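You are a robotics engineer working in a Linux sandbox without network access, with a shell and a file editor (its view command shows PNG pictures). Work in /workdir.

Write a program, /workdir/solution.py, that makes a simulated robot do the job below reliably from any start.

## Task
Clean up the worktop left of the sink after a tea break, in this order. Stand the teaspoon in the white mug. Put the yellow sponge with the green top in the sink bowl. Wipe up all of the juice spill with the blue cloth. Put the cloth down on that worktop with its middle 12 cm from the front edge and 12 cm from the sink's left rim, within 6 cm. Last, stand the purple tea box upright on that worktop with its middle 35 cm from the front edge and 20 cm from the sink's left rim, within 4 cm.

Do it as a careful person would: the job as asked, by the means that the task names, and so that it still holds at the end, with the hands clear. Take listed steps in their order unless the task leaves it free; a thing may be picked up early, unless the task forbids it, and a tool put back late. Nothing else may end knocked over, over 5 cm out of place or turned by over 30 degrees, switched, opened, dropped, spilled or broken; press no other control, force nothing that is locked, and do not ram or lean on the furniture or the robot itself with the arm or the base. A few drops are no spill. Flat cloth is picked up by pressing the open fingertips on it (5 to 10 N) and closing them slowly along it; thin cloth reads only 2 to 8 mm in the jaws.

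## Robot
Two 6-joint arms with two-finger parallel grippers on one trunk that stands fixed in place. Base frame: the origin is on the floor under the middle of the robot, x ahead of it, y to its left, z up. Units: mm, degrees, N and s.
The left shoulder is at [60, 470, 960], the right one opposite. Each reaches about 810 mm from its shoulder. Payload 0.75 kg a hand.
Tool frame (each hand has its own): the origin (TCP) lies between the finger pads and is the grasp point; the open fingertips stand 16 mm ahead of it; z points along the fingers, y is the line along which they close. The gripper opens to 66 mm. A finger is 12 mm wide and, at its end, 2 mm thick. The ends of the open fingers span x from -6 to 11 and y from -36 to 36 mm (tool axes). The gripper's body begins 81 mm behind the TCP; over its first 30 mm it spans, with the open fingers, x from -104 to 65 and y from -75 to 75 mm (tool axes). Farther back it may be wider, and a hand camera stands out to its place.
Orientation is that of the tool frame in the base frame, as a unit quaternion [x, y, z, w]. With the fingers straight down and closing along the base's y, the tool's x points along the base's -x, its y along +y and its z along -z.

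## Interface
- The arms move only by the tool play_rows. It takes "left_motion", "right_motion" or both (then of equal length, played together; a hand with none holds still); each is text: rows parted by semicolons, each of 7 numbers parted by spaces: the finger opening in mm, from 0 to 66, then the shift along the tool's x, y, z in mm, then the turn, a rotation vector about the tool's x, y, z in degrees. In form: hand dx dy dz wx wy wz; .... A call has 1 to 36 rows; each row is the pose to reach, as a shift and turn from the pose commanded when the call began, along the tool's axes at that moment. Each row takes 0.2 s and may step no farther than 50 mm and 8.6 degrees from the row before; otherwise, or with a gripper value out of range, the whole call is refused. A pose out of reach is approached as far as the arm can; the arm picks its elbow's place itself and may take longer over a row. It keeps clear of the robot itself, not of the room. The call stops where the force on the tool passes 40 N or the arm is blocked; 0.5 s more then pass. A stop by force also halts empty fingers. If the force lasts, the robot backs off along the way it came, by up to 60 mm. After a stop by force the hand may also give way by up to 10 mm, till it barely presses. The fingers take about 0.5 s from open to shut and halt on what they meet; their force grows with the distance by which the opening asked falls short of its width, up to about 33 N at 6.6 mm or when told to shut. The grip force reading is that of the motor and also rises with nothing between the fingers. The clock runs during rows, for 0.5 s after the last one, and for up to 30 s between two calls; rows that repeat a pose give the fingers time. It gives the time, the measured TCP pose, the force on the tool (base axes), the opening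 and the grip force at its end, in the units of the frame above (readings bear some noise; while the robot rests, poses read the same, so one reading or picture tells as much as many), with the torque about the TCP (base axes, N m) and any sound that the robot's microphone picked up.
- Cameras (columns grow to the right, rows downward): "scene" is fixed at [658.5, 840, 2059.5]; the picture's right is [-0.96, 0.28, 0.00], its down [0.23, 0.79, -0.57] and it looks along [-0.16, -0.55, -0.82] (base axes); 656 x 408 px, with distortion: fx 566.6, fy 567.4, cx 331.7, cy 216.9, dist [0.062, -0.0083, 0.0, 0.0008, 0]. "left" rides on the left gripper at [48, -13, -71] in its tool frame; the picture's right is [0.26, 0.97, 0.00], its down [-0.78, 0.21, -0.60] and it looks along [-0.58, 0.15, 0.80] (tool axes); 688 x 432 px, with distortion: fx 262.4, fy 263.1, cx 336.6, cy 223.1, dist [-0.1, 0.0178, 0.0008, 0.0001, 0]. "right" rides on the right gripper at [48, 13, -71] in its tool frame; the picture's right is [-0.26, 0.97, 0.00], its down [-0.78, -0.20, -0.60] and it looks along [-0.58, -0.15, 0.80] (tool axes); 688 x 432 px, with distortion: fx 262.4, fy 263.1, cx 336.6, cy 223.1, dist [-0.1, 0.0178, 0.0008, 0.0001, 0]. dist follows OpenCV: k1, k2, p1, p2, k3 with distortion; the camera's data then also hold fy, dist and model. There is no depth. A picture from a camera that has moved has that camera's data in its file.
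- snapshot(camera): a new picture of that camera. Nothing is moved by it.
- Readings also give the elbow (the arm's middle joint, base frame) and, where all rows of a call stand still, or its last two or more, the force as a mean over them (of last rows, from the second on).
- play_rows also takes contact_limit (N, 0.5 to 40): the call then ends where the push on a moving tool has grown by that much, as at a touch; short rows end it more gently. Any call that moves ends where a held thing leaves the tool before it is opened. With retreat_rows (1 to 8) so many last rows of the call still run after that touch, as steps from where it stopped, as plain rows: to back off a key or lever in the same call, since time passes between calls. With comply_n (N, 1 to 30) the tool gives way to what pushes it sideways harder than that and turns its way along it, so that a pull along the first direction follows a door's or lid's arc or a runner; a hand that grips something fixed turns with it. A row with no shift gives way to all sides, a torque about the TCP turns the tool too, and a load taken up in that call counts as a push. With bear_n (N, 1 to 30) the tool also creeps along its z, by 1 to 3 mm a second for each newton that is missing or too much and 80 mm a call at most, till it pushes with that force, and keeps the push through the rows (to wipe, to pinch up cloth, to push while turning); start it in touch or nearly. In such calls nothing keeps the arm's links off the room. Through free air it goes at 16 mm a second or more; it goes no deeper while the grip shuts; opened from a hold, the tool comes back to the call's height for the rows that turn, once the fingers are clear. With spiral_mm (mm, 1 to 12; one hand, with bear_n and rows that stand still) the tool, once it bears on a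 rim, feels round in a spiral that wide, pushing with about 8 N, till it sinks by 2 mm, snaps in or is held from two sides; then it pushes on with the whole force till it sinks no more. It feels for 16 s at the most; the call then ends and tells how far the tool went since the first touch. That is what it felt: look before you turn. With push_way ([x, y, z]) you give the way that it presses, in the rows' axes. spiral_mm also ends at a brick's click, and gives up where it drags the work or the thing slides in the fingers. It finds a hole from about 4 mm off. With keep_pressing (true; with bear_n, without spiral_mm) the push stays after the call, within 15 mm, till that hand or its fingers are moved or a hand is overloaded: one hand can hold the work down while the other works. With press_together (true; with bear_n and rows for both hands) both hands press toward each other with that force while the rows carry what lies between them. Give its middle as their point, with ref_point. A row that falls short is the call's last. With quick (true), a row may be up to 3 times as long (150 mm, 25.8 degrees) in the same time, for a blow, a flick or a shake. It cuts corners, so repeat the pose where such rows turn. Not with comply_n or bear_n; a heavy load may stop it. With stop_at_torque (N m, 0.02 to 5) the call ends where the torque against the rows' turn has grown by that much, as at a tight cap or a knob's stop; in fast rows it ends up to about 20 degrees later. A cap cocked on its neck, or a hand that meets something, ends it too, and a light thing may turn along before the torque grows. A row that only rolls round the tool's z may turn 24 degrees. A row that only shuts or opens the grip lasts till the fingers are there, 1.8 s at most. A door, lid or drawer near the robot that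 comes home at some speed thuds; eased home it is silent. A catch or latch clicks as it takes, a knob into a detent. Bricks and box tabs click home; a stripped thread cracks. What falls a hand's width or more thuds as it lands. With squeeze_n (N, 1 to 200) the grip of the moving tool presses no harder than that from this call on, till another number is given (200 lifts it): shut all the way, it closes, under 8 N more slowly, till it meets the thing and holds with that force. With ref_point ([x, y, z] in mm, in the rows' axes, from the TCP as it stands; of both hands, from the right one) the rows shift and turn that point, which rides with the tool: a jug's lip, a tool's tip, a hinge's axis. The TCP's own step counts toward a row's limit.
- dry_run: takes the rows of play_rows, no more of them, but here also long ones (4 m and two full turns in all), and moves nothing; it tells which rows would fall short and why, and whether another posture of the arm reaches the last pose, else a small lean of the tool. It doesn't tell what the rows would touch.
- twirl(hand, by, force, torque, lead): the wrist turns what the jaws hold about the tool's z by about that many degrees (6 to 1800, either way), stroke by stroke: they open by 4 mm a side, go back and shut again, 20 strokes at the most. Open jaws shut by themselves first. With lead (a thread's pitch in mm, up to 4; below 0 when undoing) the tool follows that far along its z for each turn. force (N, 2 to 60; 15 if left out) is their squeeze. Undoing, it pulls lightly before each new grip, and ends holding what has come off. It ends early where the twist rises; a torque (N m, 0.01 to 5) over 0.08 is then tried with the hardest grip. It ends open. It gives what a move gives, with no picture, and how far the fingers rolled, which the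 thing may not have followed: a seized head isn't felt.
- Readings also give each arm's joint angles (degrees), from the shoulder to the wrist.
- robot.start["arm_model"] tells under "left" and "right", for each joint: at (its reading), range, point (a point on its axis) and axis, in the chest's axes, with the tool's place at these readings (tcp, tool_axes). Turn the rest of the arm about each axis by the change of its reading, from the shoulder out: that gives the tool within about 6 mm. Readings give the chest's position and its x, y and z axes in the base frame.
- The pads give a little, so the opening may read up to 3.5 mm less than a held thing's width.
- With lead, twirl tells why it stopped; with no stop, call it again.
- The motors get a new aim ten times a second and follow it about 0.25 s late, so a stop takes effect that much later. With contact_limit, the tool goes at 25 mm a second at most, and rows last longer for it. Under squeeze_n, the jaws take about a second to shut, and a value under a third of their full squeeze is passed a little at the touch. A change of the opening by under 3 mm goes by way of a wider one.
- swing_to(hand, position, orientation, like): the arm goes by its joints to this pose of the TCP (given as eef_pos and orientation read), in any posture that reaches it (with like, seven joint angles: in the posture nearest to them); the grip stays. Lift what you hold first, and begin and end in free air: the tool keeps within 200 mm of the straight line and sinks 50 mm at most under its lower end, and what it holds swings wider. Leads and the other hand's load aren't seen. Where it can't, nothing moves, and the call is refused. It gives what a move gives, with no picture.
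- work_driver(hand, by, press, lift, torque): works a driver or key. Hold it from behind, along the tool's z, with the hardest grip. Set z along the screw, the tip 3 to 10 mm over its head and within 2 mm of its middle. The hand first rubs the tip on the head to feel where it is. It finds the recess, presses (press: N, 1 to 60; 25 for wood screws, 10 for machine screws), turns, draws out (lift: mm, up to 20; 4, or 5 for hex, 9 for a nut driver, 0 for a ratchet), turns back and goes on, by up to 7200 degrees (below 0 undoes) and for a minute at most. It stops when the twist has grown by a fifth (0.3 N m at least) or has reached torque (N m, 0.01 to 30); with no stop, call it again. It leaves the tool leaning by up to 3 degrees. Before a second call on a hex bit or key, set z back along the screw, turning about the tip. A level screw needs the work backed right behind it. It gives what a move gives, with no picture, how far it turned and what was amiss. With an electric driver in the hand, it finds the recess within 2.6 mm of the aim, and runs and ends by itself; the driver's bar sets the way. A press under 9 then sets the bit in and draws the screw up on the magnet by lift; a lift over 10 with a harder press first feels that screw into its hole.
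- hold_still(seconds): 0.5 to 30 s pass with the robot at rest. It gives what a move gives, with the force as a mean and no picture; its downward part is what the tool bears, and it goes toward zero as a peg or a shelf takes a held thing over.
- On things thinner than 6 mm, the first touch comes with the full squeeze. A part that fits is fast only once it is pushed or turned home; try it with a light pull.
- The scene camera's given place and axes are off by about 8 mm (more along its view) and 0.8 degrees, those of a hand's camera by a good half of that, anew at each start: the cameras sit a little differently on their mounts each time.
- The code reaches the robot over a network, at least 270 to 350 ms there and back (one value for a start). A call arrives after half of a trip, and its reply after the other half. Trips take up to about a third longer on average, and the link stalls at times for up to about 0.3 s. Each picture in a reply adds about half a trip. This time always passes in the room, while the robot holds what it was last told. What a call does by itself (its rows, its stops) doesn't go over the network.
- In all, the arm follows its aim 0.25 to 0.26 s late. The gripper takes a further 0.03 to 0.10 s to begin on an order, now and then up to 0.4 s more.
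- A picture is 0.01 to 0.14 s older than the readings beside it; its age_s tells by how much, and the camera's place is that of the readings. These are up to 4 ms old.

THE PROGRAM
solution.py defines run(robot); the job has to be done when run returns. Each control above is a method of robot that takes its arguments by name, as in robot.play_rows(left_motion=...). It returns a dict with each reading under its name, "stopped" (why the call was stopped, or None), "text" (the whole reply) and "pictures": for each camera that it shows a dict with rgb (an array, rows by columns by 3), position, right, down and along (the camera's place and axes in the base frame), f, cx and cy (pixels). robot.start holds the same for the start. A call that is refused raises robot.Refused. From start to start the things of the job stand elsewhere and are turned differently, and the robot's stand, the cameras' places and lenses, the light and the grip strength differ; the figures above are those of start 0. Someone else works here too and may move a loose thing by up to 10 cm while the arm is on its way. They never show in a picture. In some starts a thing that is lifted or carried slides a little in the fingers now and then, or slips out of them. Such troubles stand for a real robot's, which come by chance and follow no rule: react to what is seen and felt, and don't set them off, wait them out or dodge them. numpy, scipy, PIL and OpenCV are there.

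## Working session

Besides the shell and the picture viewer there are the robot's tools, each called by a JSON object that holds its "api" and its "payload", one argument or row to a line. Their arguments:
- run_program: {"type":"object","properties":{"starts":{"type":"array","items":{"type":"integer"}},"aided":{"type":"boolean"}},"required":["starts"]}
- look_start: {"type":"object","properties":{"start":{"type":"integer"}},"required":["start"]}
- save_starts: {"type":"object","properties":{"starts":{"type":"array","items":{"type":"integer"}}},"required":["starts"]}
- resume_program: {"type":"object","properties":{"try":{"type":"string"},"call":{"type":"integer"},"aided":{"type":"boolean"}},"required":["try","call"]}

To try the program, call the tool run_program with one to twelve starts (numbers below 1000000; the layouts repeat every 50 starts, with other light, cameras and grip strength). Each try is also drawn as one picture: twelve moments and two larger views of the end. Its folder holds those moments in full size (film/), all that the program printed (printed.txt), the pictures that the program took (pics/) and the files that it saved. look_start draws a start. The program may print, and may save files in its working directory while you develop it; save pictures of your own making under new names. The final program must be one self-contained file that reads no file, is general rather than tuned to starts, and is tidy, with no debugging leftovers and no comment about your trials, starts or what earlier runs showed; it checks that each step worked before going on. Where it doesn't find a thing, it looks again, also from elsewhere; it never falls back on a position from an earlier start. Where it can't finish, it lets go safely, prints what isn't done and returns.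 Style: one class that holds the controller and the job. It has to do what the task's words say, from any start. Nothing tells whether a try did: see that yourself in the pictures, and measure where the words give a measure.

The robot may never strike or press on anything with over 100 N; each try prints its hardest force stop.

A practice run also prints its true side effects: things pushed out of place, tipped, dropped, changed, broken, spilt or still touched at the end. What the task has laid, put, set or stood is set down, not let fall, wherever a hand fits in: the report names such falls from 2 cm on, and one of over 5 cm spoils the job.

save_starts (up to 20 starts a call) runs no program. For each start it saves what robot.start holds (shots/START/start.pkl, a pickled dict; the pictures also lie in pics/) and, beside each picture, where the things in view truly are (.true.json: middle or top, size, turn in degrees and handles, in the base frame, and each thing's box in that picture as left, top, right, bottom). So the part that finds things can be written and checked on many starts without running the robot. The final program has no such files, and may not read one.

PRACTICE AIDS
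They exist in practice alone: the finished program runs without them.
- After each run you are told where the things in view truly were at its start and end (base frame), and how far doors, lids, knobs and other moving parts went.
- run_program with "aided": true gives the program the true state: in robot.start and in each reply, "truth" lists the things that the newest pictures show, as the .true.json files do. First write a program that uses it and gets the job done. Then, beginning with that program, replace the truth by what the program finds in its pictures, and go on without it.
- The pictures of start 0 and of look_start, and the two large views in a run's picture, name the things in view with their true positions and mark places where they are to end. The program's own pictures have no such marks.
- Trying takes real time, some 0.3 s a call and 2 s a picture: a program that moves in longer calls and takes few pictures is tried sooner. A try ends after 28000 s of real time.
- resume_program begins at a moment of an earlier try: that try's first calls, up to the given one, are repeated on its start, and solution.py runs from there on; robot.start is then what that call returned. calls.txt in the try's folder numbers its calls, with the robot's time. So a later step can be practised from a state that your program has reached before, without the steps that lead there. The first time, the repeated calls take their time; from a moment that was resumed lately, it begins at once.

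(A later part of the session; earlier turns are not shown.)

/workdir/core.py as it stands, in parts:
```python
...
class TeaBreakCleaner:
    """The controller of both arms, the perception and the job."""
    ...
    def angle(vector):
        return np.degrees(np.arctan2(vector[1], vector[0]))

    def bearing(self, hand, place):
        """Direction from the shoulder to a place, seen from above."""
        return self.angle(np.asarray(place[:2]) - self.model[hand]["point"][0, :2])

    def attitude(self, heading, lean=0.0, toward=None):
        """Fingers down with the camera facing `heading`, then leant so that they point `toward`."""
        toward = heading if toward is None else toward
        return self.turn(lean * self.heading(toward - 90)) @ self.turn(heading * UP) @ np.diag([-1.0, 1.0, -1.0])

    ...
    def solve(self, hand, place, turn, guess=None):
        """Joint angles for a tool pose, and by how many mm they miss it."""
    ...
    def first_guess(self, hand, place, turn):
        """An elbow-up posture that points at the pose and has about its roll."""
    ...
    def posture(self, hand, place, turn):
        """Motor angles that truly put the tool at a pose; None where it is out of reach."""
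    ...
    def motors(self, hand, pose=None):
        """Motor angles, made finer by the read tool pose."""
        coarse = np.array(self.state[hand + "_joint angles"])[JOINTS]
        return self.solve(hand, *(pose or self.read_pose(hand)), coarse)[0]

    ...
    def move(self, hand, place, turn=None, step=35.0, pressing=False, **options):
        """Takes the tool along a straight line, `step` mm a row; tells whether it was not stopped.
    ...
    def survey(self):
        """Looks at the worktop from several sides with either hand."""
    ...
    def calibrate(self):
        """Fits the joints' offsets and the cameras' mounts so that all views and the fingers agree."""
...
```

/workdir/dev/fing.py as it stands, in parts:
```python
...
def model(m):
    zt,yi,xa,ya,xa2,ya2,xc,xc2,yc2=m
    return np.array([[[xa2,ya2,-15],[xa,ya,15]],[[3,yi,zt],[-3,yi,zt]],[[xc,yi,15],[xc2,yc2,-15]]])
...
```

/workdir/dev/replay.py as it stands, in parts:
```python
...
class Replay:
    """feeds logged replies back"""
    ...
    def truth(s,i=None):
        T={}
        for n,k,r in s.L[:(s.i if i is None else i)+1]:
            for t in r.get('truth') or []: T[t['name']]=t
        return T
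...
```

```bash
cd /workdir && ls . dev runs && cat core.py
```

```text
.:
core.py
dev
pics
runs
shots
solution.py
start0
v

dev:
ba.py
base0.py
base1.py
e1.py
e2.py
e3.py
e4.py
e5.py
e6.py
fing.py
fr.py
kin.py
mk.sh
mont.py
replay.py
res.py
sm.py
snaps.py
stub10.py
tail.py
tp.py

runs:
002_start12
003_start1
004_start0
004_start1
004_start3
004_start7
005_start0
006_start0
006_start1
007_start0
007_start1
008_start2
009_start2
010_start1
011_start1
012_start0
012_start11
012_start12
012_start15
012_start17
012_start19
012_start3
012_start4
012_start5
012_start6
012_start7
012_start9
"""Clears the worktop after a tea break: spoon, sponge, spill, cloth, tea box."""
import cv2
import numpy as np
from scipy import ndimage
from scipy.optimize import least_squares
from scipy.spatial.transform import Rotation

HANDS = ("left", "right")
JOINTS = [0, 1, 3, 4, 5, 6]
UP = np.array([0.0, 0.0, 1.0])
# Degrees by which the joints trail their command: against their motion, and under the arm's weight.
FRICTION = np.array([0.11, 0.45, 0.34, 0.12, 0.18, 0.17])
SAG = np.array([0.0, 0.05, 0.4, 0.0, 0.0, 0.0])
SHOULDER_FRICTION_PER_MM, SHOULDER_SAG_PER_MM = 0.00102, 0.00247
STRAIGHT_ELBOW = 12.0
# Straight edges of the outline of an open finger, in the tool frame.
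FINGER_EDGES = np.array([[[14.5, 48.3, -15], [8.9, 37.3, 12]],
                         [[5.5, 33.0, 15.7], [1.0, 33.0, 15.7]],
                         [[-2.7, 33.3, 12], [-12.4, 36.0, -15]]])
# Views of the first look round: x, y, z, heading of the hand, outward lean, sideways lean.
SURVEY = {
    "left": [(330, 330, 1140, 10, 0, 0), (330, 150, 1140, -10, 5, 0), (420, 110, 1080, -70, 5, 12),
             (480, 300, 1130, -100, 5, -5), (400, 420, 1080, -50, -8, 10), (520, 260, 1100, -20, 20, -10),
             (470, 160, 1105, 50, 12, 0), (420, 260, 1070, 100, -5, 10), (380, 200, 1150, 25, 10, -12)],
    "right": [(310, -330, 1140, 0, 0, 0), (420, -200, 1090, -70, 0, 10), (330, -130, 1130, -15, 5, -10),
              (400, -20, 1090, 20, 20, 8), (460, -160, 1115, 90, 12, 0), (380, -120, 1060, 130, -5, -10),
              (350, -250, 1120, 55, 10, 10)],
}
PARK = {"left": (270, 480, 1130), "right": (270, -420, 1130)}


class Unfinished(Exception):
    """A step of the job cannot be done."""


class TeaBreakCleaner:
    """The controller of both arms, the perception and the job."""

    def __init__(self, robot):
        self.robot = robot
        self.state = robot.start
        self.model, self.mount, self.offset, self.opening, self.fingers = {}, {}, {}, {}, {}
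        self.aim, self.way, self.attitudes = {}, {}, {}
        self.views = []
        self.top = 850.0
        chest, axes = np.array(self.state["chest position"]), np.array(self.state["chest axes"])
        for hand in HANDS:
            given = self.state["arm_model"][hand]
            axis = np.array(given["axis"])[JOINTS] @ axes
            self.model[hand] = dict(
                at=np.array(given["at"])[JOINTS], range=np.array(given["range"])[JOINTS],
                point=np.array(given["point"])[JOINTS] @ axes + chest,
                axis=axis / np.linalg.norm(axis, axis=1, keepdims=True),
                tcp=np.array(given["tcp"]) @ axes + chest, tool=self.frame(np.array(given["tool_axes"]) @ axes))
            place, turn = self.read_pose(hand)
            picture = self.state["pictures"][hand]
            self.mount[hand] = (turn.T @ (picture["position"] - place), turn.T @ self.camera_axes(picture))
            self.offset[hand] = np.zeros(12)
            self.opening[hand] = 66.0
            self.aim[hand], self.way[hand], self.attitudes[hand] = self.motors(hand), np.zeros(6), turn

    # ------------------------------------------------------------------ geometry

    @staticmethod
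    def turn(vector):
        """Rotation matrices of rotation vectors in degrees."""
        return Rotation.from_rotvec(vector, degrees=True).as_matrix()

    @staticmethod
    def turn_vector(matrix):
        return Rotation.from_matrix(matrix).as_rotvec(degrees=True)

    @staticmethod
    def frame(axes):
        """The rotation matrix nearest to three rounded axes."""
        u, _, vt = np.linalg.svd(np.array(axes, float).T)
        return u @ vt

    def camera_axes(self, picture):
        return self.frame([picture["right"], picture["down"], picture["along"]])

    @staticmethod
    def heading(degrees):
        return np.array([np.cos(np.radians(degrees)), np.sin(np.radians(degrees)), 0.0])

    @staticmethod
    def angle(vector):
        return np.degrees(np.arctan2(vector[1], vector[0]))

    def bearing(self, hand, place):
        """Direction from the shoulder to a place, seen from above."""
        return self.angle(np.asarray(place[:2]) - self.model[hand]["point"][0, :2])

    def attitude(self, heading, lean=0.0, toward=None):
        """Fingers down with the camera facing `heading`, then leant so that they point `toward`."""
        toward = heading if toward is None else toward
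        return self.turn(lean * self.heading(toward - 90)) @ self.turn(heading * UP) @ np.diag([-1.0, 1.0, -1.0])

    # ---------------------------------------------------------------- kinematics

    def chain(self, hand, joints):
        """Tool place and axes, joint axes and joint points for joint angles (..., 6)."""
        model = self.model[hand]
        change = np.asarray(joints) - model["at"]
        turns = self.turn((change[..., None] * model["axis"]).reshape(-1, 3)).reshape(change.shape + (3, 3))
        total = np.broadcast_to(np.eye(3), change.shape[:-1] + (3, 3))
        place, axes, points = np.zeros(change.shape[:-1] + (3,)), [], []
        for j, link in enumerate(np.diff(model["point"], axis=0, prepend=0)):
            place = place + total @ link
            points.append(place)
            axes.append(total @ model["axis"][j])
            total = total @ turns[..., j, :, :]
        place = place + total @ (model["tcp"] - model["point"][-1])
        return place, total @ model["tool"], np.stack(axes, -2), np.stack(points, -2)

    def solve(self, hand, place, turn, guess=None):
        """Joint angles for a tool pose, and by how many mm they miss it."""
        model = self.model[hand]
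        joints = self.first_guess(hand, place, turn) if guess is None else np.array(guess, float)
        for _ in range(30):
            now, now_turn, axes, points = self.chain(hand, joints)
            error = np.r_[place - now, 200 * np.radians(self.turn_vector(turn @ now_turn.T))]
            if np.linalg.norm(error) < 0.05:
                break
            jacobian = np.c_[np.cross(axes, now - points), 200 * axes].T
            step = np.degrees(np.linalg.solve(jacobian.T @ jacobian + 30 * np.eye(6), jacobian.T @ error))
            joints = joints + step * min(1.0, 30 / np.abs(step).max())
            joints[2] = max(joints[2], STRAIGHT_ELBOW + 2)
        joints[5] = (joints[5] + 180) % 360 - 180
        return joints, np.linalg.norm(error)

    def first_guess(self, hand, place, turn):
        """An elbow-up posture that points at the pose and has about its roll."""
        model = self.model[hand]
        swing = (self.bearing(hand, place - 200 * turn[:, 2]) - self.bearing(hand, model["point"][4]))
        joints = np.array([model["at"][0] + swing * model["axis"][0, 2], 35, 70, 0, 75, 0])
        outward = turn[:, 2] @ self.heading(self.bearing(hand, place))
        joints[4] -= np.degrees(np.arctan2(outward, -turn[2, 2]))
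        _, now_turn, axes, _ = self.chain(hand, joints)
        joints[5] = self.angle(now_turn.T @ turn[:, 0]) * np.sign(axes[5] @ now_turn[:, 2])
        return joints

    def posture(self, hand, place, turn):
        """Motor angles that truly put the tool at a pose; None where it is out of reach."""
        joints, miss = self.solve(hand, np.asarray(place, float), turn)
        joints = joints - self.offset[hand][:6]
        joints[5] = (joints[5] + 180) % 360 - 180
        low, high = self.model[hand]["range"].T
        inside = np.all(joints > low + 3) and np.all(joints < high - 3) and joints[2] > STRAIGHT_ELBOW + 10
        return joints if miss < 1 and inside else None

    def read_pose(self, hand):
        return np.array(self.state[hand + "_eef_pos"]), Rotation.from_quat(self.state[hand + "_orientation"]).as_matrix()

    def motors(self, hand, pose=None):
        """Motor angles, made finer by the read tool pose."""
        coarse = np.array(self.state[hand + "_joint angles"])[JOINTS]
        return self.solve(hand, *(pose or self.read_pose(hand)), coarse)[0]

    def pose(self, hand):
        """Where the tool truly is."""
        return self.chain(hand, self.motors(hand) + self.offset[hand][:6])[:2]

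    # -------------------------------------------------------------------- motion

    def command(self, hand, joints, way):
        """The tool pose to ask for, so that joints which turn `way` come to rest at these angles."""
        reach = np.linalg.norm((self.chain(hand, joints)[0] - self.model[hand]["point"][0])[:2])
        friction, sag = FRICTION.copy(), SAG.copy()
        friction[1] += SHOULDER_FRICTION_PER_MM * reach
        sag[1] += SHOULDER_SAG_PER_MM * reach
        return joints + way * friction - sag

    def play(self, hand, path, rest=0, **options):
        """Runs the motors through a list of angles, a row each; tells whether it was not stopped."""
        anchor, way = self.aim[hand], self.way[hand]
        stages = [(anchor, way)]
        for joints in path:
            moved = np.abs(joints - anchor) > 0.06
            new_way, anchor = np.where(moved, np.sign(joints - anchor), way), np.where(moved, joints, anchor)
            if np.any(new_way[1:3] != way[1:3]):
                stages.append((stages[-1][0], new_way))
            way = new_way
            stages.append((joints, way))
        stages += stages[-1:] * rest
        while len(stages) > 1:
            places, turns = self.chain(hand, np.array([self.command(hand, *stage) for stage in stages[:37]]))[:2]
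            rows = np.c_[(places - places[0]) @ turns[0], self.turn_vector(turns[0].T @ turns)][1:]
            rows = rows[np.cumsum(np.linalg.norm(rows[:, 3:], axis=1) > 160) == 0]
            text = "; ".join(" ".join(f"{value:.2f}" for value in (self.opening[hand], *row)) for row in rows)
            self.state = self.robot.play_rows(**{hand + "_motion": text}, **options)
            stages = stages[len(rows):]
            self.aim[hand], self.way[hand] = stages[0]
            if self.state["stopped"]:
                self.aim[hand], self.way[hand] = self.motors(hand), np.zeros(6)
                return False
        return True

    def move(self, hand, place, turn=None, step=35.0, pressing=False, **options):
        """Takes the tool along a straight line, `step` mm a row; tells whether it was not stopped.

        A pressing tool goes on from where it was sent, a free one from where it has got to.
        """
        if not pressing:
            self.aim[hand] = self.motors(hand)
        turn = self.attitudes[hand] if turn is None else turn
        start, goal = self.aim[hand], self.posture(hand, place, turn)
        if goal is None:
            raise Unfinished(f"the {hand} hand cannot reach {np.round(place)}")
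        self.attitudes[hand] = turn
        offset = self.offset[hand][:6]
        places, turns = self.chain(hand, np.linspace(start, goal, 11) + offset)[:2]
        swing = 10 * np.linalg.norm(self.turn_vector(turns[1:] @ turns[:-1].transpose(0, 2, 1)), axis=1).max()
        count = int(max(np.linalg.norm(places[-1] - places[0]) / step, swing / 7.0)) + 1
        path = []
        for joints, place in zip(np.linspace(start, goal, count + 1) + offset,
                                 np.linspace(places[0], places[-1], count + 1)):
            path.append(self.shifted(hand, joints, place) - offset)
        return self.play(hand, path[1:], **options)

    def shifted(self, hand, joints, place):
        """A posture near the given one with the tool at `place` and its slope kept."""
        ways = np.array([[1, 0, 0, 0, 0, 0], [0, 1, 0, 0, -1, 0], [0, 0, 1, 0, -1, 0]], float)
        for _ in range(4):
            now, _, axes, points = self.chain(hand, joints)
            jacobian = (ways @ np.cross(axes, now - points)).T
            step = np.linalg.solve(jacobian.T @ jacobian + 300 * np.eye(3), jacobian.T @ (place - now))
            joints = joints + np.degrees(step) @ ways
        return joints

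    def settle(self, hand, place, turn=None, within=1.0, step=35.0, **options):
        """Moves, then corrects what the soft joints have left; tells whether it was not stopped."""
        for _ in range(5):
            if not self.move(hand, place, turn, step, rest=1, **options):
                return False
            if np.linalg.norm((self.pose(hand)[0] - place) * [1, 1, 0.6]) < within:
                break
        return True

    def grip(self, hand, opening, rows=1, **options):
        """Sets the opening of the fingers with the arm at rest; gives the opening reached."""
        self.opening[hand] = opening
        self.play(hand, [], rest=rows, **options)
        return self.state[hand + "_gripper_width"]

    def park(self, hand):
        self.move(hand, PARK[hand], self.attitude(0))

    # ------------------------------------------------------------------- cameras

    def look(self, hand):
        """A new view of a hand's camera."""
        view = dict(self.robot.snapshot(camera=hand)["pictures"][hand], hand=hand, opening=self.opening[hand])
        shift, axes = self.mount[hand]
        turn = self.camera_axes(view) @ axes.T
        view["motors"] = self.motors(hand, (view["position"] - turn @ shift, turn))
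        view["eye"], view["axes"] = self.camera_pose(hand, view["motors"], self.offset[hand])
        return view

    def true_mount(self, hand, offset):
        shift, axes = self.mount[hand]
        return shift + offset[6:9], self.turn(offset[9:]) @ axes

    def camera_pose(self, hand, motors, offset):
        place, turn = self.chain(hand, motors + offset[:6])[:2]
        shift, axes = self.true_mount(hand, offset)
        return place + turn @ shift, turn @ axes

    @staticmethod
    def project(view, points, camera=None):
        """Pixels (..., 2) of points (..., 3); far outside the picture for what is out of view."""
        eye, axes = camera or (view["eye"], view["axes"])
        local = (points - eye) @ axes
        depth = np.maximum(local[..., 2], 1e-3)
        x, y = local[..., 0] / depth, local[..., 1] / depth
        k1, k2, p1, p2, k3 = view.get("dist", np.zeros(5))
        r2 = np.minimum(x * x + y * y, 9.0)
        radial = 1 + r2 * (k1 + r2 * (k2 + r2 * k3))
        u = view["f"] * (x * radial + 2 * p1 * x * y + p2 * (r2 + 2 * x * x)) + view["cx"]
        v = view.get("fy", view["f"]) * (y * radial + p1 * (r2 + 2 * y * y) + 2 * p2 * x * y) + view["cy"]
        return np.where((r2 < 9.0)[..., None], np.stack([u, v], -1), -1e4)

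    @staticmethod
    def rays(view, pixels):
        """Unit rays of pixels, in the camera's axes."""
        lens = np.array([[view["f"], 0, view["cx"]], [0, view.get("fy", view["f"]), view["cy"]], [0, 0, 1]])
        flat = cv2.undistortPointsIter(np.asarray(pixels, float).reshape(-1, 1, 2), lens,
                                       np.array(view.get("dist", np.zeros(5)), float), None, None, (3, 50, 1e-6))
        rays = np.c_[flat.reshape(-1, 2), np.ones(len(flat))]
        return rays / np.linalg.norm(rays, axis=1, keepdims=True)

    # --------------------------------------------------------------- calibration

    def survey(self):
        """Looks at the worktop from several sides with either hand."""
        self.park("left")
        for hand in ("right", "left"):
            for x, y, z, heading, outward, sideways in SURVEY[hand]:
                bearing = self.bearing(hand, (x, y))
                turn = self.turn(sideways * self.heading(bearing)) @ self.attitude(heading, outward, bearing)
                self.move(hand, (x, y, z), turn, step=40, rest=2)
                self.views.append(self.look(hand))
            if hand == "right":
                self.park(hand)

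    def find_fingers(self, hand):
        """A picture in which only the open fingers are dark; stores where they hide the view."""
        light = np.percentile([v["rgb"].max(2) for v in self.views if v["hand"] == hand], 80, axis=0)
        dark = ndimage.binary_opening(light < 0.42 * np.percentile(light, 80), iterations=2)
        labels = ndimage.label(dark)[0]
        self.fingers[hand] = ndimage.binary_dilation(dark & np.isin(labels, labels[-3]), iterations=5)
        return ndimage.gaussian_filter(light, 0.7)

    def match_views(self):
        """Pairs of views and their rays that show the same feature."""
        sift, found = cv2.SIFT_create(0, 3, 0.008, 12), []
        for view in self.views:
            grey = (255 * (cv2.cvtColor(view["rgb"], cv2.COLOR_RGB2GRAY) / 255) ** 0.6).astype(np.uint8)
            keys = [k for k in sift.detect(grey, (~self.fingers[view["hand"]]).astype(np.uint8)) if k.size < 14]
            keys, marks = sift.compute(grey, keys)
            found.append((self.rays(view, np.array([k.pt for k in keys]) - 0.25),
                          np.sqrt(marks / marks.sum(1, keepdims=True))))
        pairs, rays = [], []
        for i, (rays_i, marks_i) in enumerate(found):
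            for j, (rays_j, marks_j) in enumerate(found[:i]):
                distance = np.sqrt(np.maximum(2 - 2 * marks_i @ marks_j.T, 0))
                best, (first, second) = distance.argmin(1), np.partition(distance, 1, axis=1)[:, :2].T
                good = (first < 0.75 * second) & (distance.argmin(0)[best] == np.arange(len(best)))
                pairs += [(i, j)] * good.sum()
                rays.append(np.stack([rays_i[good], rays_j[best[good]]], 1))
        return np.array(pairs), np.concatenate(rays)

    def finger_outline(self, hand, light, reach):
        """Points on the fingers' edges, the pixels where they show and the edges' normals there."""
        share = np.linspace(0, 1, 8)[:, None, None]
        points = (FINGER_EDGES[:, 0] + share * (FINGER_EDGES[:, 1] - FINGER_EDGES[:, 0])).reshape(-1, 3)
        along = np.tile(FINGER_EDGES[:, 1] - FINGER_EDGES[:, 0], (8, 1))
        points, along = np.r_[points, points * [1, -1, 1]], np.r_[along, along * [-1, 1, -1]]
        view, camera = self.robot.start["pictures"][hand], self.true_mount(hand, self.offset[hand])
        pixels = self.project(view, points, camera)
        normals = (self.project(view, points + 0.01 * along, camera) - pixels)[:, ::-1] * [-1, 1]
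        normals /= np.linalg.norm(normals, axis=1, keepdims=True)
        steps = np.arange(-reach, reach, 0.1)
        lines = pixels[:, None] + steps[:, None] * normals[:, None]
        slope = np.gradient(ndimage.map_coordinates(light, [lines[..., 1], lines[..., 0]]), axis=1)
        return points, pixels + steps[slope.argmax(1), None] * normals, normals

    def calibrate(self):
        """Fits the joints' offsets and the cameras' mounts so that all views and the fingers agree."""
        light = {hand: self.find_fingers(hand) for hand in HANDS}
        pairs, rays = self.match_views()
        own = {hand: np.array([v["hand"] == hand for v in self.views]) for hand in HANDS}
        motors = np.array([v["motors"] for v in self.views])
        spread = np.tile([1.5, 0.4, 0.5, 3, 3, 3, 5, 5, 6, 0.4, 0.4, 0.4], 2)

        def mismatch(offsets):
            eyes, axes = np.zeros((len(motors), 3)), np.zeros((len(motors), 3, 3))
            for hand, offset in zip(HANDS, offsets.reshape(2, -1)):
                eyes[own[hand]], axes[own[hand]] = self.camera_pose(hand, motors[own[hand]], offset)
            sight = np.einsum("nkij,nkj->nki", axes[pairs], rays)
            normals = np.cross((eyes[pairs[:, 1]] - eyes[pairs[:, 0]])[:, None], sight)
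            return self.views[0]["f"] * (normals[:, 0] * sight[:, 1]).sum(1) / np.linalg.norm(normals, axis=(1, 2))

        def errors(offsets, outlines):
            parts = [mismatch(offsets), 0.5 * offsets / spread]
            for hand, offset, (points, pixels, normals) in zip(HANDS, offsets.reshape(2, -1), outlines):
                shown = self.project(self.robot.start["pictures"][hand], points, self.true_mount(hand, offset))
                parts.append(((shown - pixels) * normals).sum(1))
            return np.concatenate(parts)

        offsets = np.zeros(24)
        for reach, tolerance in ((35, 6.0), (15, 2.0), (4, 0.7)):
            outlines = [self.finger_outline(hand, light[hand], reach) for hand in HANDS]
            offsets = least_squares(errors, offsets, loss="cauchy", f_scale=tolerance, x_scale=spread,
                                    max_nfev=40, args=(outlines,)).x
            self.offset = dict(zip(HANDS, offsets.reshape(2, -1)))
        print("calibrated:", (np.abs(mismatch(offsets)) < 1.5).sum(), "of", len(pairs), "features agree")
```

```bash
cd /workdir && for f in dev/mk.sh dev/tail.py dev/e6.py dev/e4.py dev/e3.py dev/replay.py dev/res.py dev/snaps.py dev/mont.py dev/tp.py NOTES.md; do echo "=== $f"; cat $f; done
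```

```text
=== dev/mk.sh
#!/bin/sh
cd /workdir; cat core.py dev/tail.py $1 > solution.py; python3 -c "import solution"
=== dev/tail.py


import pickle, time
np.set_printoptions(precision=1,suppress=True,linewidth=200)
class Logged:
    def __init__(s,robot):
        s.r=robot; s.start=robot.start; s.Refused=robot.Refused; s.log=[('start',{},robot.start)]; s.truth={}; s.take(robot.start)
    def take(s,r):
        for t in r.get('truth') or []: s.truth[t['name']]=t
    def __getattr__(s,n):
        f=getattr(s.r,n)
        def g(**k):
            r=f(**k); s.log.append((n,k,r)); s.take(r); return r
        return g
def show(c,h,tag=''):
    s=c.state; p,R=c.pose(h)
    extra=[l[:230] for l in s['text'].split('\n') if not l.startswith(('time_s','left_','right_','chest')) and 'joints allow' not in l]
    print(len(c.robot.log)-1,tag,'t',s['time_s'],p,'F',s[h+'_ft_force'],'w',s[h+'_gripper_width'],s[h+'_grip_force'],extra or '')
def run(robot):
    r=Logged(robot)
    try: experiment(TeaBreakCleaner(r),r)
    finally: pickle.dump(r.log,open('log.pkl','wb'))
=== dev/e6.py
def experiment(c,r):
    c.survey(); c.calibrate(); T=r.truth; h='left'
    def hover(h,p,hd):
        for lean in(0,10,20,30,40):
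            R=c.attitude(hd,lean,c.bearing(h,p))
            if c.posture(h,p,R) is not None: c.move(h,p,R,rest=1); c.look(h); return
    s=T['teaspoon']; hover(h,np.r_[s['centre'][:2],990]+30*c.heading(s['yaw']),s['yaw']+180)
    b=T['tea box']; yaw=(b['yaw']+130)%180-130; hover(h,np.r_[b['centre'][:2],1030]-35*c.heading(yaw),yaw)
    m=np.array(T['mug white']['top']); yaw=c.bearing(h,m); hover(h,np.r_[m[:2],1040]-45*c.heading(yaw),yaw)
    c.park(h); h='right'
    hover(h,np.array([420,-50,1080.]),c.angle(m-[420,-50,0]))
    s=T['sponge']; hover(h,np.r_[s['centre'][:2],1000]-30*c.heading(50),50)
=== dev/e4.py
def experiment(c,r):
    c.survey(); c.calibrate(); T=r.truth; h='left'
    s=T['teaspoon']; d=c.heading(s['yaw']); R=c.attitude(s['yaw']+180); g=np.array(s['centre'])-45*d; g[2]=867
    c.move(h,g+[0,0,130],R); c.look(h); c.opening[h]=32; c.settle(h,g+[0,0,25],R); show(c,h,'above %s'%g); c.look(h)
    c.move(h,g+[0,0,-3],R,step=6,rest=1); show(c,h,'down'); c.look(h)
    c.grip(h,0,2); show(c,h,'grip'); c.look(h)
    c.move(h,g+[0,0,130],R,step=20); show(c,h,'lift'); c.look(h); print(T['teaspoon'])
    m=np.array(T['mug white']['top']); b=c.bearing(h,m); R=c.attitude(b,72)
    tip=np.array([115,0,10.]); goal=m-12*c.heading(b)+[0,0,3]-R@tip
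    c.move(h,goal+[0,0,125],R,step=25); show(c,h,'over'); print(c.state['left_joint angles']); c.settle(h,goal+[0,0,105],R,within=2); c.look(h); r.snapshot(camera='scene'); print(T['teaspoon'])
    c.move(h,goal,R,step=12,rest=1); show(c,h,'in %s'%goal); c.look(h); r.snapshot(camera='scene'); print(T['teaspoon'])
    c.grip(h,30,2); c.move(h,goal-40*R[:,2]+[0,0,10],R,step=15); c.grip(h,66); c.look(h); c.move(h,goal-40*R[:,2]+[0,0,100],R); print(T['teaspoon'])
    k=np.array(T['blue cloth']['centre']); fx,ry=k[0]-54,k[1]+103
    R=c.attitude(c.bearing(h,k)-5,45); g=np.r_[k[:2],858]-R@[8,0,16]
    c.move(h,g+[0,60,130],R); show(c,h,'to cloth'); c.look(h); c.settle(h,g+[0,0,30],R,within=2)
    for z in(5,-3,-11,-17): c.move(h,g+[0,0,z],R,step=5,rest=1,pressing=True); show(c,h,'z %s'%(g+[0,0,z]))
    c.look(h)
    for w in(55,44,33,22,11,0): c.grip(h,w); show(c,h,'grip')
    c.look(h); r.snapshot(camera='scene')
    c.move(h,g+[0,0,50],R,step=15); show(c,h,'lift'); c.look(h); r.snapshot(camera='scene'); print(T['blue cloth'])
    sp=np.array([fx+305,ry+130,855]); R=c.attitude(c.bearing(h,sp),47); g=sp-R@[8,0,16]
    c.move(h,g+[-50,-60,50],R,step=20); r.snapshot(camera='scene')
    c.move(h,g+[-50,-60,-8],R,step=10); show(c,h,'down'); r.snapshot(camera='scene')
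    c.move(h,g+[50,70,-8],R,step=12,pressing=True); show(c,h,'wipe'); r.snapshot(camera='scene')
    c.move(h,g+[-60,90,150],R,step=20); show(c,h,'up'); r.snapshot(camera='scene'); c.look(h); print(T['blue cloth'])
    print(T.keys())
=== dev/e3.py
def experiment(c,r):
    c.survey(); c.calibrate(); T=r.truth; h='left'
    s=T['sponge']; C=np.array(s['corners']); e=[C[1]-C[0],C[2]-C[1]]; e=max(e,key=lambda v:np.linalg.norm(v[:2])); yaw=(c.angle(e)+90+40)%180-90-40
    R=c.attitude(yaw); g=np.array(s['centre']); g[2]=882+16
    c.move(h,g+[0,0,120],R); c.settle(h,g+[0,0,12],R); show(c,h,'above %s'%g); c.look(h)
    for z in(5,-3,-10,-17,-24):
        c.move(h,g+[0,0,z],R,step=4,rest=1); show(c,h,'z%d'%z)
        if c.pose(h)[0][2]>g[2]+z+5: break
    c.look(h)
    c.grip(h,0,5,squeeze_n=8); show(c,h,'grip'); c.look(h)
    c.move(h,g+[0,0,40],R,step=10); show(c,h,'lift'); c.look(h); print(T['sponge'])
    c.move(h,g+[0,0,z],R,step=10); c.grip(h,66,squeeze_n=200); c.move(h,g+[0,0,120],R,step=10); c.look(h); print(T['sponge'])
    b=T['tea box']; yaw=(b['yaw']+90+40)%180-90-40; R=c.attitude(yaw,35); g=np.array(b['centre'])+7.5*c.heading(b['yaw']+90); g[2]=928+18
    c.move(h,g+[0,0,100],R); c.look(h); c.settle(h,g+[0,0,15],R); show(c,h,'above %s'%g); c.look(h)
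    for z in(5,-3,-10,-17,-24,-31,-38):
        c.move(h,g+[0,0,z],R,step=4,rest=1); show(c,h,'z%d'%z); c.look(h) if z<-20 else 0;  print(T['tea box']['centre'])
        if c.pose(h)[0][2]>g[2]+z+5: break
    c.grip(h,0,5,squeeze_n=12); show(c,h,'grip'); c.look(h)
    c.move(h,g+[0,0,20],R,step=10); show(c,h,'lift'); c.look(h); r.snapshot(camera='scene'); print(T['tea box'])
    c.move(h,g+[0,0,z],R,step=5); show(c,h,'down'); c.grip(h,66,squeeze_n=200); c.move(h,g+[0,0,120],R,step=10); c.look(h); print(T['tea box'])
=== dev/replay.py
import pickle,sys,numpy as np
sys.path.insert(0,'/workdir')
np.set_printoptions(precision=1,suppress=True,linewidth=200)
class End(Exception): pass
class Replay:
    """feeds logged replies back"""
    class Refused(Exception): pass
    def __init__(s,run):
        s.L=pickle.load(open(f'/workdir/runs/{run}/log.pkl','rb')); s.start=s.L[0][2]; s.i=0
    def __getattr__(s,n):
        def g(**k):
            s.i+=1
            if s.i>=len(s.L) or s.L[s.i][0]!=n: raise End(f'{s.i} {n}')
            return s.L[s.i][2]
        return g
    def truth(s,i=None):
        T={}
        for n,k,r in s.L[:(s.i if i is None else i)+1]:
            for t in r.get('truth') or []: T[t['name']]=t
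        return T
def view_at(c,i):
    r=c.robot; j=i
    while r.L[j][0]=='snapshot': j-=1
    h=r.L[i][1]['camera']; c.state=r.L[j][2]; r.i=i-1
    if h!='scene': c.opening[h]=min(66,round(c.state[h+'_gripper_width']))
    return c.look(h)
=== dev/res.py
# prints a stub that rebuilds the controller for resume_program
import sys,base64; sys.path.insert(0,'dev')
from replay import *; import core
r=Replay(sys.argv[1]); c=core.TeaBreakCleaner(r); so=sys.stdout; sys.stdout=sys.stderr; c.survey(); c.calibrate(); sys.stdout=so
d={k:v for k,v in c.__dict__.items() if k not in('robot','views','state')}
import zlib
print("import base64,zlib\nSAVED=%r"%base64.b64encode(zlib.compress(pickle.dumps(d))))
print('''def run(robot):
    r=Logged(robot); c=TeaBreakCleaner.__new__(TeaBreakCleaner); c.__dict__.update(pickle.loads(zlib.decompress(base64.b64decode(SAVED)))); c.robot=r; c.views=[]
    c.state=r.hold_still(seconds=0.5)
    for h in HANDS: c.aim[h]=c.motors(h); c.way[h]=np.zeros(6); c.attitudes[h]=c.pose(h)[1]; c.opening[h]=66 if c.state[h+'_gripper_width']>62 else 0
    try: experiment(c,r)
    finally: pickle.dump(r.log,open('log.pkl','wb'))''')
=== dev/snaps.py
import pickle,sys,numpy as np; sys.path.insert(0,'dev')
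from mont import mont
L=pickle.load(open(f'runs/{sys.argv[1]}/log.pkl','rb'))
a,b=int(sys.argv[2]),int(sys.argv[3]); cols=int(sys.argv[4]) if len(sys.argv)>4 else 4; cam=sys.argv[5] if len(sys.argv)>5 else ''
S=[(i,list(r['pictures'].values())[0]['rgb'][...,::-1]) for i,(n,k,r) in enumerate(L) if n=='snapshot' and a<=i<=b and k['camera'].startswith(cam)]
mont([(255*(s/255.)**.7).astype(np.uint8) for i,s in S],cols,'v/a.jpg',min(1,1700/cols/688),[i for i,s in S])
=== dev/mont.py
import sys,cv2,numpy as np
def mont(files,cols,out,scale=1.0,labels=None):
    ims=[cv2.imread(f) if isinstance(f,str) else f for f in files]
    ims=[cv2.resize(i,None,fx=scale,fy=scale,interpolation=cv2.INTER_AREA if scale<1 else cv2.INTER_CUBIC) for i in ims]
    h=max(i.shape[0] for i in ims);w=max(i.shape[1] for i in ims)
    rows=(len(ims)+cols-1)//cols
    M=np.zeros((rows*h,cols*w,3),np.uint8)
    for k,i in enumerate(ims):
        i=i.copy()
        lab=labels[k] if labels else (files[k][-40:] if isinstance(files[k],str) else str(k))
        cv2.putText(i,str(lab),(4,14),0,0.45,(0,255,255),1)
        M[k//cols*h:k//cols*h+i.shape[0],k%cols*w:k%cols*w+i.shape[1]]=i
    cv2.imwrite(out,M)
if __name__=='__main__':
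    mont(sys.argv[4:],int(sys.argv[2]),sys.argv[1],float(sys.argv[3]))
=== dev/tp.py
import numpy as np, cv2, json, pickle
from scipy.spatial.transform import Rotation as Rot
from scipy.optimize import least_squares
def camR(p): 
    R=np.array([p['right'],p['down'],p['along']]).T
    u,s,vt=np.linalg.svd(R); return u@vt
def proj(p,P,R=None,c=None):
    R=camR(p) if R is None else R; c=np.array(p['position']) if c is None else c
    q=(np.asarray(P,float)-c)@R
    x,y=q[...,0]/q[...,2],q[...,1]/q[...,2]
    k1,k2,p1,p2,k3=p['dist']; r2=x*x+y*y; d=1+k1*r2+k2*r2*r2+k3*r2**3
    xd=x*d+2*p1*x*y+p2*(r2+2*x*x); yd=y*d+p1*(r2+2*y*y)+2*p2*x*y
    return np.stack([p['f']*xd+p['cx'],p['fy']*yd+p['cy']],-1)
def corners(t):
    s=np.array(t['size'])/2
    C=np.array([[a,b,c] for a in(-1,1) for b in(-1,1) for c in(-1,1)])*s
    return Rot.from_euler('z',t['yaw'],degrees=True).apply(C)+t['centre']
def fit(p,things,w=0.1):
    T=[t for t in things if 'box' in t and 'centre' in t and 'size' in t]
    R0=camR(p);c0=np.array(p['position'])
    def res(x):
        R=Rot.from_rotvec(np.radians(x[:3])).as_matrix()@R0;c=c0+x[3:]
        r=[]
        for t in T:
            u=proj(p,corners(t),R,c); r+=list(np.r_[u.min(0),u.max(0)]-t['box'])
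        return np.r_[r,x[3:]*w]
    s=least_squares(res,np.zeros(6),loss='soft_l1')
    return s.x,s.fun[:-3],len(T)
if __name__=='__main__':
  np.set_printoptions(precision=1,suppress=True,linewidth=200)
  for c in('left','scene'):
    for s in range(20):
        d=pickle.load(open(f'shots/{s}/start.pkl','rb'))
        th=json.load(open(f'shots/{s}/pics/000_{c}.true.json'))['things']
        p=d['pictures'][c]
        x,r,n=fit(p,th)
        print(s,c,n,x,np.abs(r).max().round(1),p['f'],p['cx'],p['cy'],p['dist'][:2].round(3).tolist(),p['rgb'].shape)
def ortho(p,x0,x1,y0,y1,z=850,res=1.0,R=None,c=None,img=None):
    xs=np.arange(x1,x0,-res);ys=np.arange(y1,y0,-res)
    X,Y=np.meshgrid(xs,ys,indexing='ij');P=np.stack([X,Y,np.full_like(X,z,dtype=float)],-1)
    R_=camR(p) if R is None else R; c_=np.array(p['position']) if c is None else c
    q=(P-c_)@R_
    u=proj(p,P,R,c).astype(np.float32); u[(q[...,2]<=0)|(np.hypot(q[...,0],q[...,1])>2.0*q[...,2])]=-1
    return cv2.remap(p['rgb'] if img is None else img,u[...,0],u[...,1],cv2.INTER_LINEAR)
=== NOTES.md
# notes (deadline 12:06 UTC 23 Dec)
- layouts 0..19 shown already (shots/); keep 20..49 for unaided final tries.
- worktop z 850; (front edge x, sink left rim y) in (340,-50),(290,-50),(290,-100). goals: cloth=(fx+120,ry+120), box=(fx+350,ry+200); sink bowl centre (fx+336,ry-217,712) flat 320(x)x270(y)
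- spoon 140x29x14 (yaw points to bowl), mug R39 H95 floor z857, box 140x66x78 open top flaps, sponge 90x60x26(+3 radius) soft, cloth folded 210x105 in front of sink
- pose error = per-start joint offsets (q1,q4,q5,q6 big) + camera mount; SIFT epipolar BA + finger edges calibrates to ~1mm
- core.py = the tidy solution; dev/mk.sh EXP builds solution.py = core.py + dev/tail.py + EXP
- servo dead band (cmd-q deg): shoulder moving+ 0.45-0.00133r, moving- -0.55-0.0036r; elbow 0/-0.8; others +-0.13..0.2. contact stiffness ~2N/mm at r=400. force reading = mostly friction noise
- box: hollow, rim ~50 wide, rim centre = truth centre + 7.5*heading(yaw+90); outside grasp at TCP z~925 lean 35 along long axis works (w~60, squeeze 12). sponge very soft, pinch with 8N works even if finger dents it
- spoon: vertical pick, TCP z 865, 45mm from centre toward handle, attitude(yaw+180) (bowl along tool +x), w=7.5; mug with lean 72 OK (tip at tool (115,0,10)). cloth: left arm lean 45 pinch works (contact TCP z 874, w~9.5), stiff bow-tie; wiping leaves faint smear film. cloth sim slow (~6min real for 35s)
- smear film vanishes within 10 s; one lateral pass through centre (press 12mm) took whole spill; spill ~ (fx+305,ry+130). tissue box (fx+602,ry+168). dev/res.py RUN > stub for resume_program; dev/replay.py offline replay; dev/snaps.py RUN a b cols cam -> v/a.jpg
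```

```bash
cd /workdir && nproc && free -g | head -2 && cat > dev/t1.py <<'E'
import sys; sys.path.insert(0,'dev')
from replay import *; import core
r=Replay('012_start0'); c=core.TeaBreakCleaner(r); c.survey(); c.calibrate()
print(c.model['right']['range'], c.model['right']['axis'].round(2), c.model['right']['point'])
h='right'; print(c.offset[h], c.motors(h))
c.state=r.L[-2][2]
print(c.motors(h), c.state['right_joint angles'])
T=r.truth(); m=np.array(T['mug white']['top']); p=np.array([420,-50,1080.])
print(c.posture(h,p,c.attitude(c.angle(m-p))))
class R:
    def play_rows(s,**k): print(k['right_motion'].replace(';','\n')); raise SystemExit
c.robot=R()
c.move(h,p,c.attitude(c.angle(m-p)),rest=1)
E
python3 dev/t1.py; cat runs/012_start0/printed.txt; tail -5 runs/012_start0/calls.txt | cut -c1-600
```

```text
2
               total        used        free      shared  buff/cache   available
Mem:               3           0           3           0           0           3
calibrated: 889 of 2061 features agree
[[-175.  175.]
 [-104.   70.]
 [   2.  178.]
 [-175.  175.]
 [-105.  126.]
 [-175.  175.]] [[ 0.   0.   1. ]
 [-0.8  0.6  0. ]
 [-0.8  0.6  0. ]
 [ 0.6  0.8  0.1]
 [-0.8  0.6  0. ]
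 [-0.  -0.  -1. ]] [[  60.  -470.   911.8]
 [  60.  -470.   959.9]
 [ 170.5 -319.1 1201.9]
 [ 287.7 -159.2 1228.5]
 [ 346.2  -79.3 1241.7]
 [ 345.5  -80.3 1137. ]]
[ 1.8  0.2 -0.6 -3.6  0.1  0.9 -2.6  6.2 -2.   0.3 -0.4  0.1] [ 13.6 -26.  101.3  -0.  104.5  13.9]
calibrated: 889 of 2061 features agree
Traceback (most recent call last):
  File "solution.py", line 398, in run
    try: experiment(TeaBreakCleaner(r),r)
         ~~~~~~~~~~^^^^^^^^^^^^^^^^^^^^^^
  File "solution.py", line 410, in experiment
    hover(h,np.array([420,-50,1080.]),c.angle(m-[420,-50,0]))
    ~~~~~^^^^^^^^^^^^^^^^^^^^^^^^^^^^^^^^^^^^^^^^^^^^^^^^^^^^
  File "solution.py", line 405, in hover
    if c.posture(h,p,R) is not None: c.move(h,p,R,rest=1); c.look(h); return
                                     ~~~~~~^^^^^^^^^^^^^^
  File "solution.py", line 219, in move
    return self.play(hand, path[1:], **options)
           ~~~~~~~~~^^^^^^^^^^^^^^^^^^^^^^^^^^^
  File "solution.py", line 191, in play
    self.state = self.robot.play_rows(**{hand + "_motion": text}, **options)
                 ~~~~~~~~~~~~~~~~~~~~^^^^^^^^^^^^^^^^^^^^^^^^^^^^^^^^^^^^^^^
  File "solution.py", line 390, in g
    r=f(**k); s.log.append((n,k,r)); s.take(r); return r
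Refused: row 2 steps farther than a row can; nothing moved
38 76.6 s play_rows
39 76.9 s snapshot
40 81.0 s play_rows
41 81.3 s snapshot
42 83.9 s play_rowsTraceback (most recent call last):
  File "/workdir/dev/t1.py", line 7, in <module>
    print(c.motors(h), c.state['right_joint angles'])
          ~~~~~~~~^^^
  File "/workdir/core.py", line 157, in motors
    coarse = np.array(self.state[hand + "_joint angles"])[JOINTS]
                      ~~~~~~~~~~^^^^^^^^^^^^^^^^^^^^^^^^
KeyError: 'right_joint angles'
```

View /workdir/start0/pics/000_scene.png

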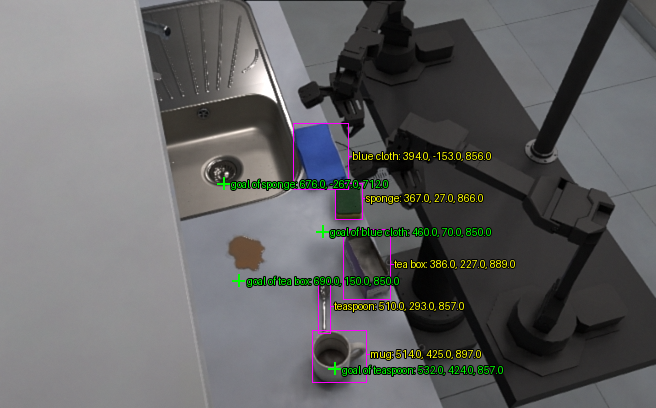

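```bash
cd /workdir && sed -i 's/c.state=r.L\[-2\]\[2\]/c.state=r.L[-1][2]/' dev/t1.py && python3 dev/t1.py
```

```text
calibrated: 889 of 2061 features agree
[[-175.  175.]
 [-104.   70.]
 [   2.  178.]
 [-175.  175.]
 [-105.  126.]
 [-175.  175.]] [[ 0.   0.   1. ]
 [-0.8  0.6  0. ]
 [-0.8  0.6  0. ]
 [ 0.6  0.8  0.1]
 [-0.8  0.6  0. ]
 [-0.  -0.  -1. ]] [[  60.  -470.   911.8]
 [  60.  -470.   959.9]
 [ 170.5 -319.1 1201.9]
 [ 287.7 -159.2 1228.5]
 [ 346.2  -79.3 1241.7]
 [ 345.5  -80.3 1137. ]]
[ 1.8  0.2 -0.6 -3.6  0.1  0.9 -2.6  6.2 -2.   0.3 -0.4  0.1] [ 13.6 -26.  101.3  -0.  104.5  13.9]
[ 13.4 -26.2 101.4   0.  104.4  13.7] [13.5, -26.2, 0.0, 101.4, 0.0, 104.4, 13.8]
NoneTraceback (most recent call last):
  File "/workdir/dev/t1.py", line 13, in <module>
    c.move(h,p,c.attitude(c.angle(m-p)),rest=1)
    ~~~~~~^^^^^^^^^^^^^^^^^^^^^^^^^^^^^^^^^^^^^
  File "/workdir/core.py", line 209, in move
    raise Unfinished(f"the {hand} hand cannot reach {np.round(place)}")
core.Unfinished: the right hand cannot reach [ 420.  -50. 1080.]
```

```bash
cd /workdir && cat > dev/t1.py <<'E'
import sys; sys.path.insert(0,'dev')
from replay import *; import core
r=Replay('012_start0'); c=core.TeaBreakCleaner(r); c.survey(); c.calibrate()
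h='right'
c.state=r.L[-1][2]
T=r.truth(); m=np.array(T['mug white']['top']); p=np.array([420,-50,1080.]); hd=c.angle(m-p)
for lean in (0,10,20,30):
    R=c.attitude(hd,lean,c.bearing(h,p)); print(lean,c.posture(h,p,R),c.solve(h,p,R), c.first_guess(h,p,R))
class RR:
    def play_rows(s,**k): print(k['right_motion'].replace(';','\n')); raise SystemExit
c.robot=RR()
c.move(h,p,c.attitude(hd,10,c.bearing(h,p)),rest=1)
E
python3 dev/t1.py
```

```text
calibrated: 889 of 2061 features agree
0 None (array([ 49.4,  98.7,  14. ,  -0.2, 541.9, -27.5]), np.float64(436.85277079314983)) [ 49.4  35.   70.    0.   75.  -27.4]
10 None (array([ 49.4,  49. ,  14. ,  -0. , 113.3, -27.4]), np.float64(38.987963754413045)) [ 49.4  35.   70.    0.   65.  -27.4]
20 [ 47.6  27.8  48.9   3.6  83.7 -28.3] (array([ 49.4,  28. ,  48.3,  -0. ,  83.7, -27.3]), np.float64(0.0009308348532438294)) [ 49.4  35.   70.    0.   55.  -27.4]
30 [ 47.6  19.   65.8   3.6  65.6 -28.3] (array([ 49.4,  19.2,  65.2,  -0. ,  65.6, -27.3]), np.float64(0.019103011219431795)) [ 49.4  35.   70.    0.   45.  -27.4]Traceback (most recent call last):
  File "/workdir/dev/t1.py", line 12, in <module>
    c.move(h,p,c.attitude(hd,10,c.bearing(h,p)),rest=1)
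    ~~~~~~^^^^^^^^^^^^^^^^^^^^^^^^^^^^^^^^^^^^^^^^^^^^^
  File "/workdir/core.py", line 209, in move
    raise Unfinished(f"the {hand} hand cannot reach {np.round(place)}")
core.Unfinished: the right hand cannot reach [ 420.  -50. 1080.]
```

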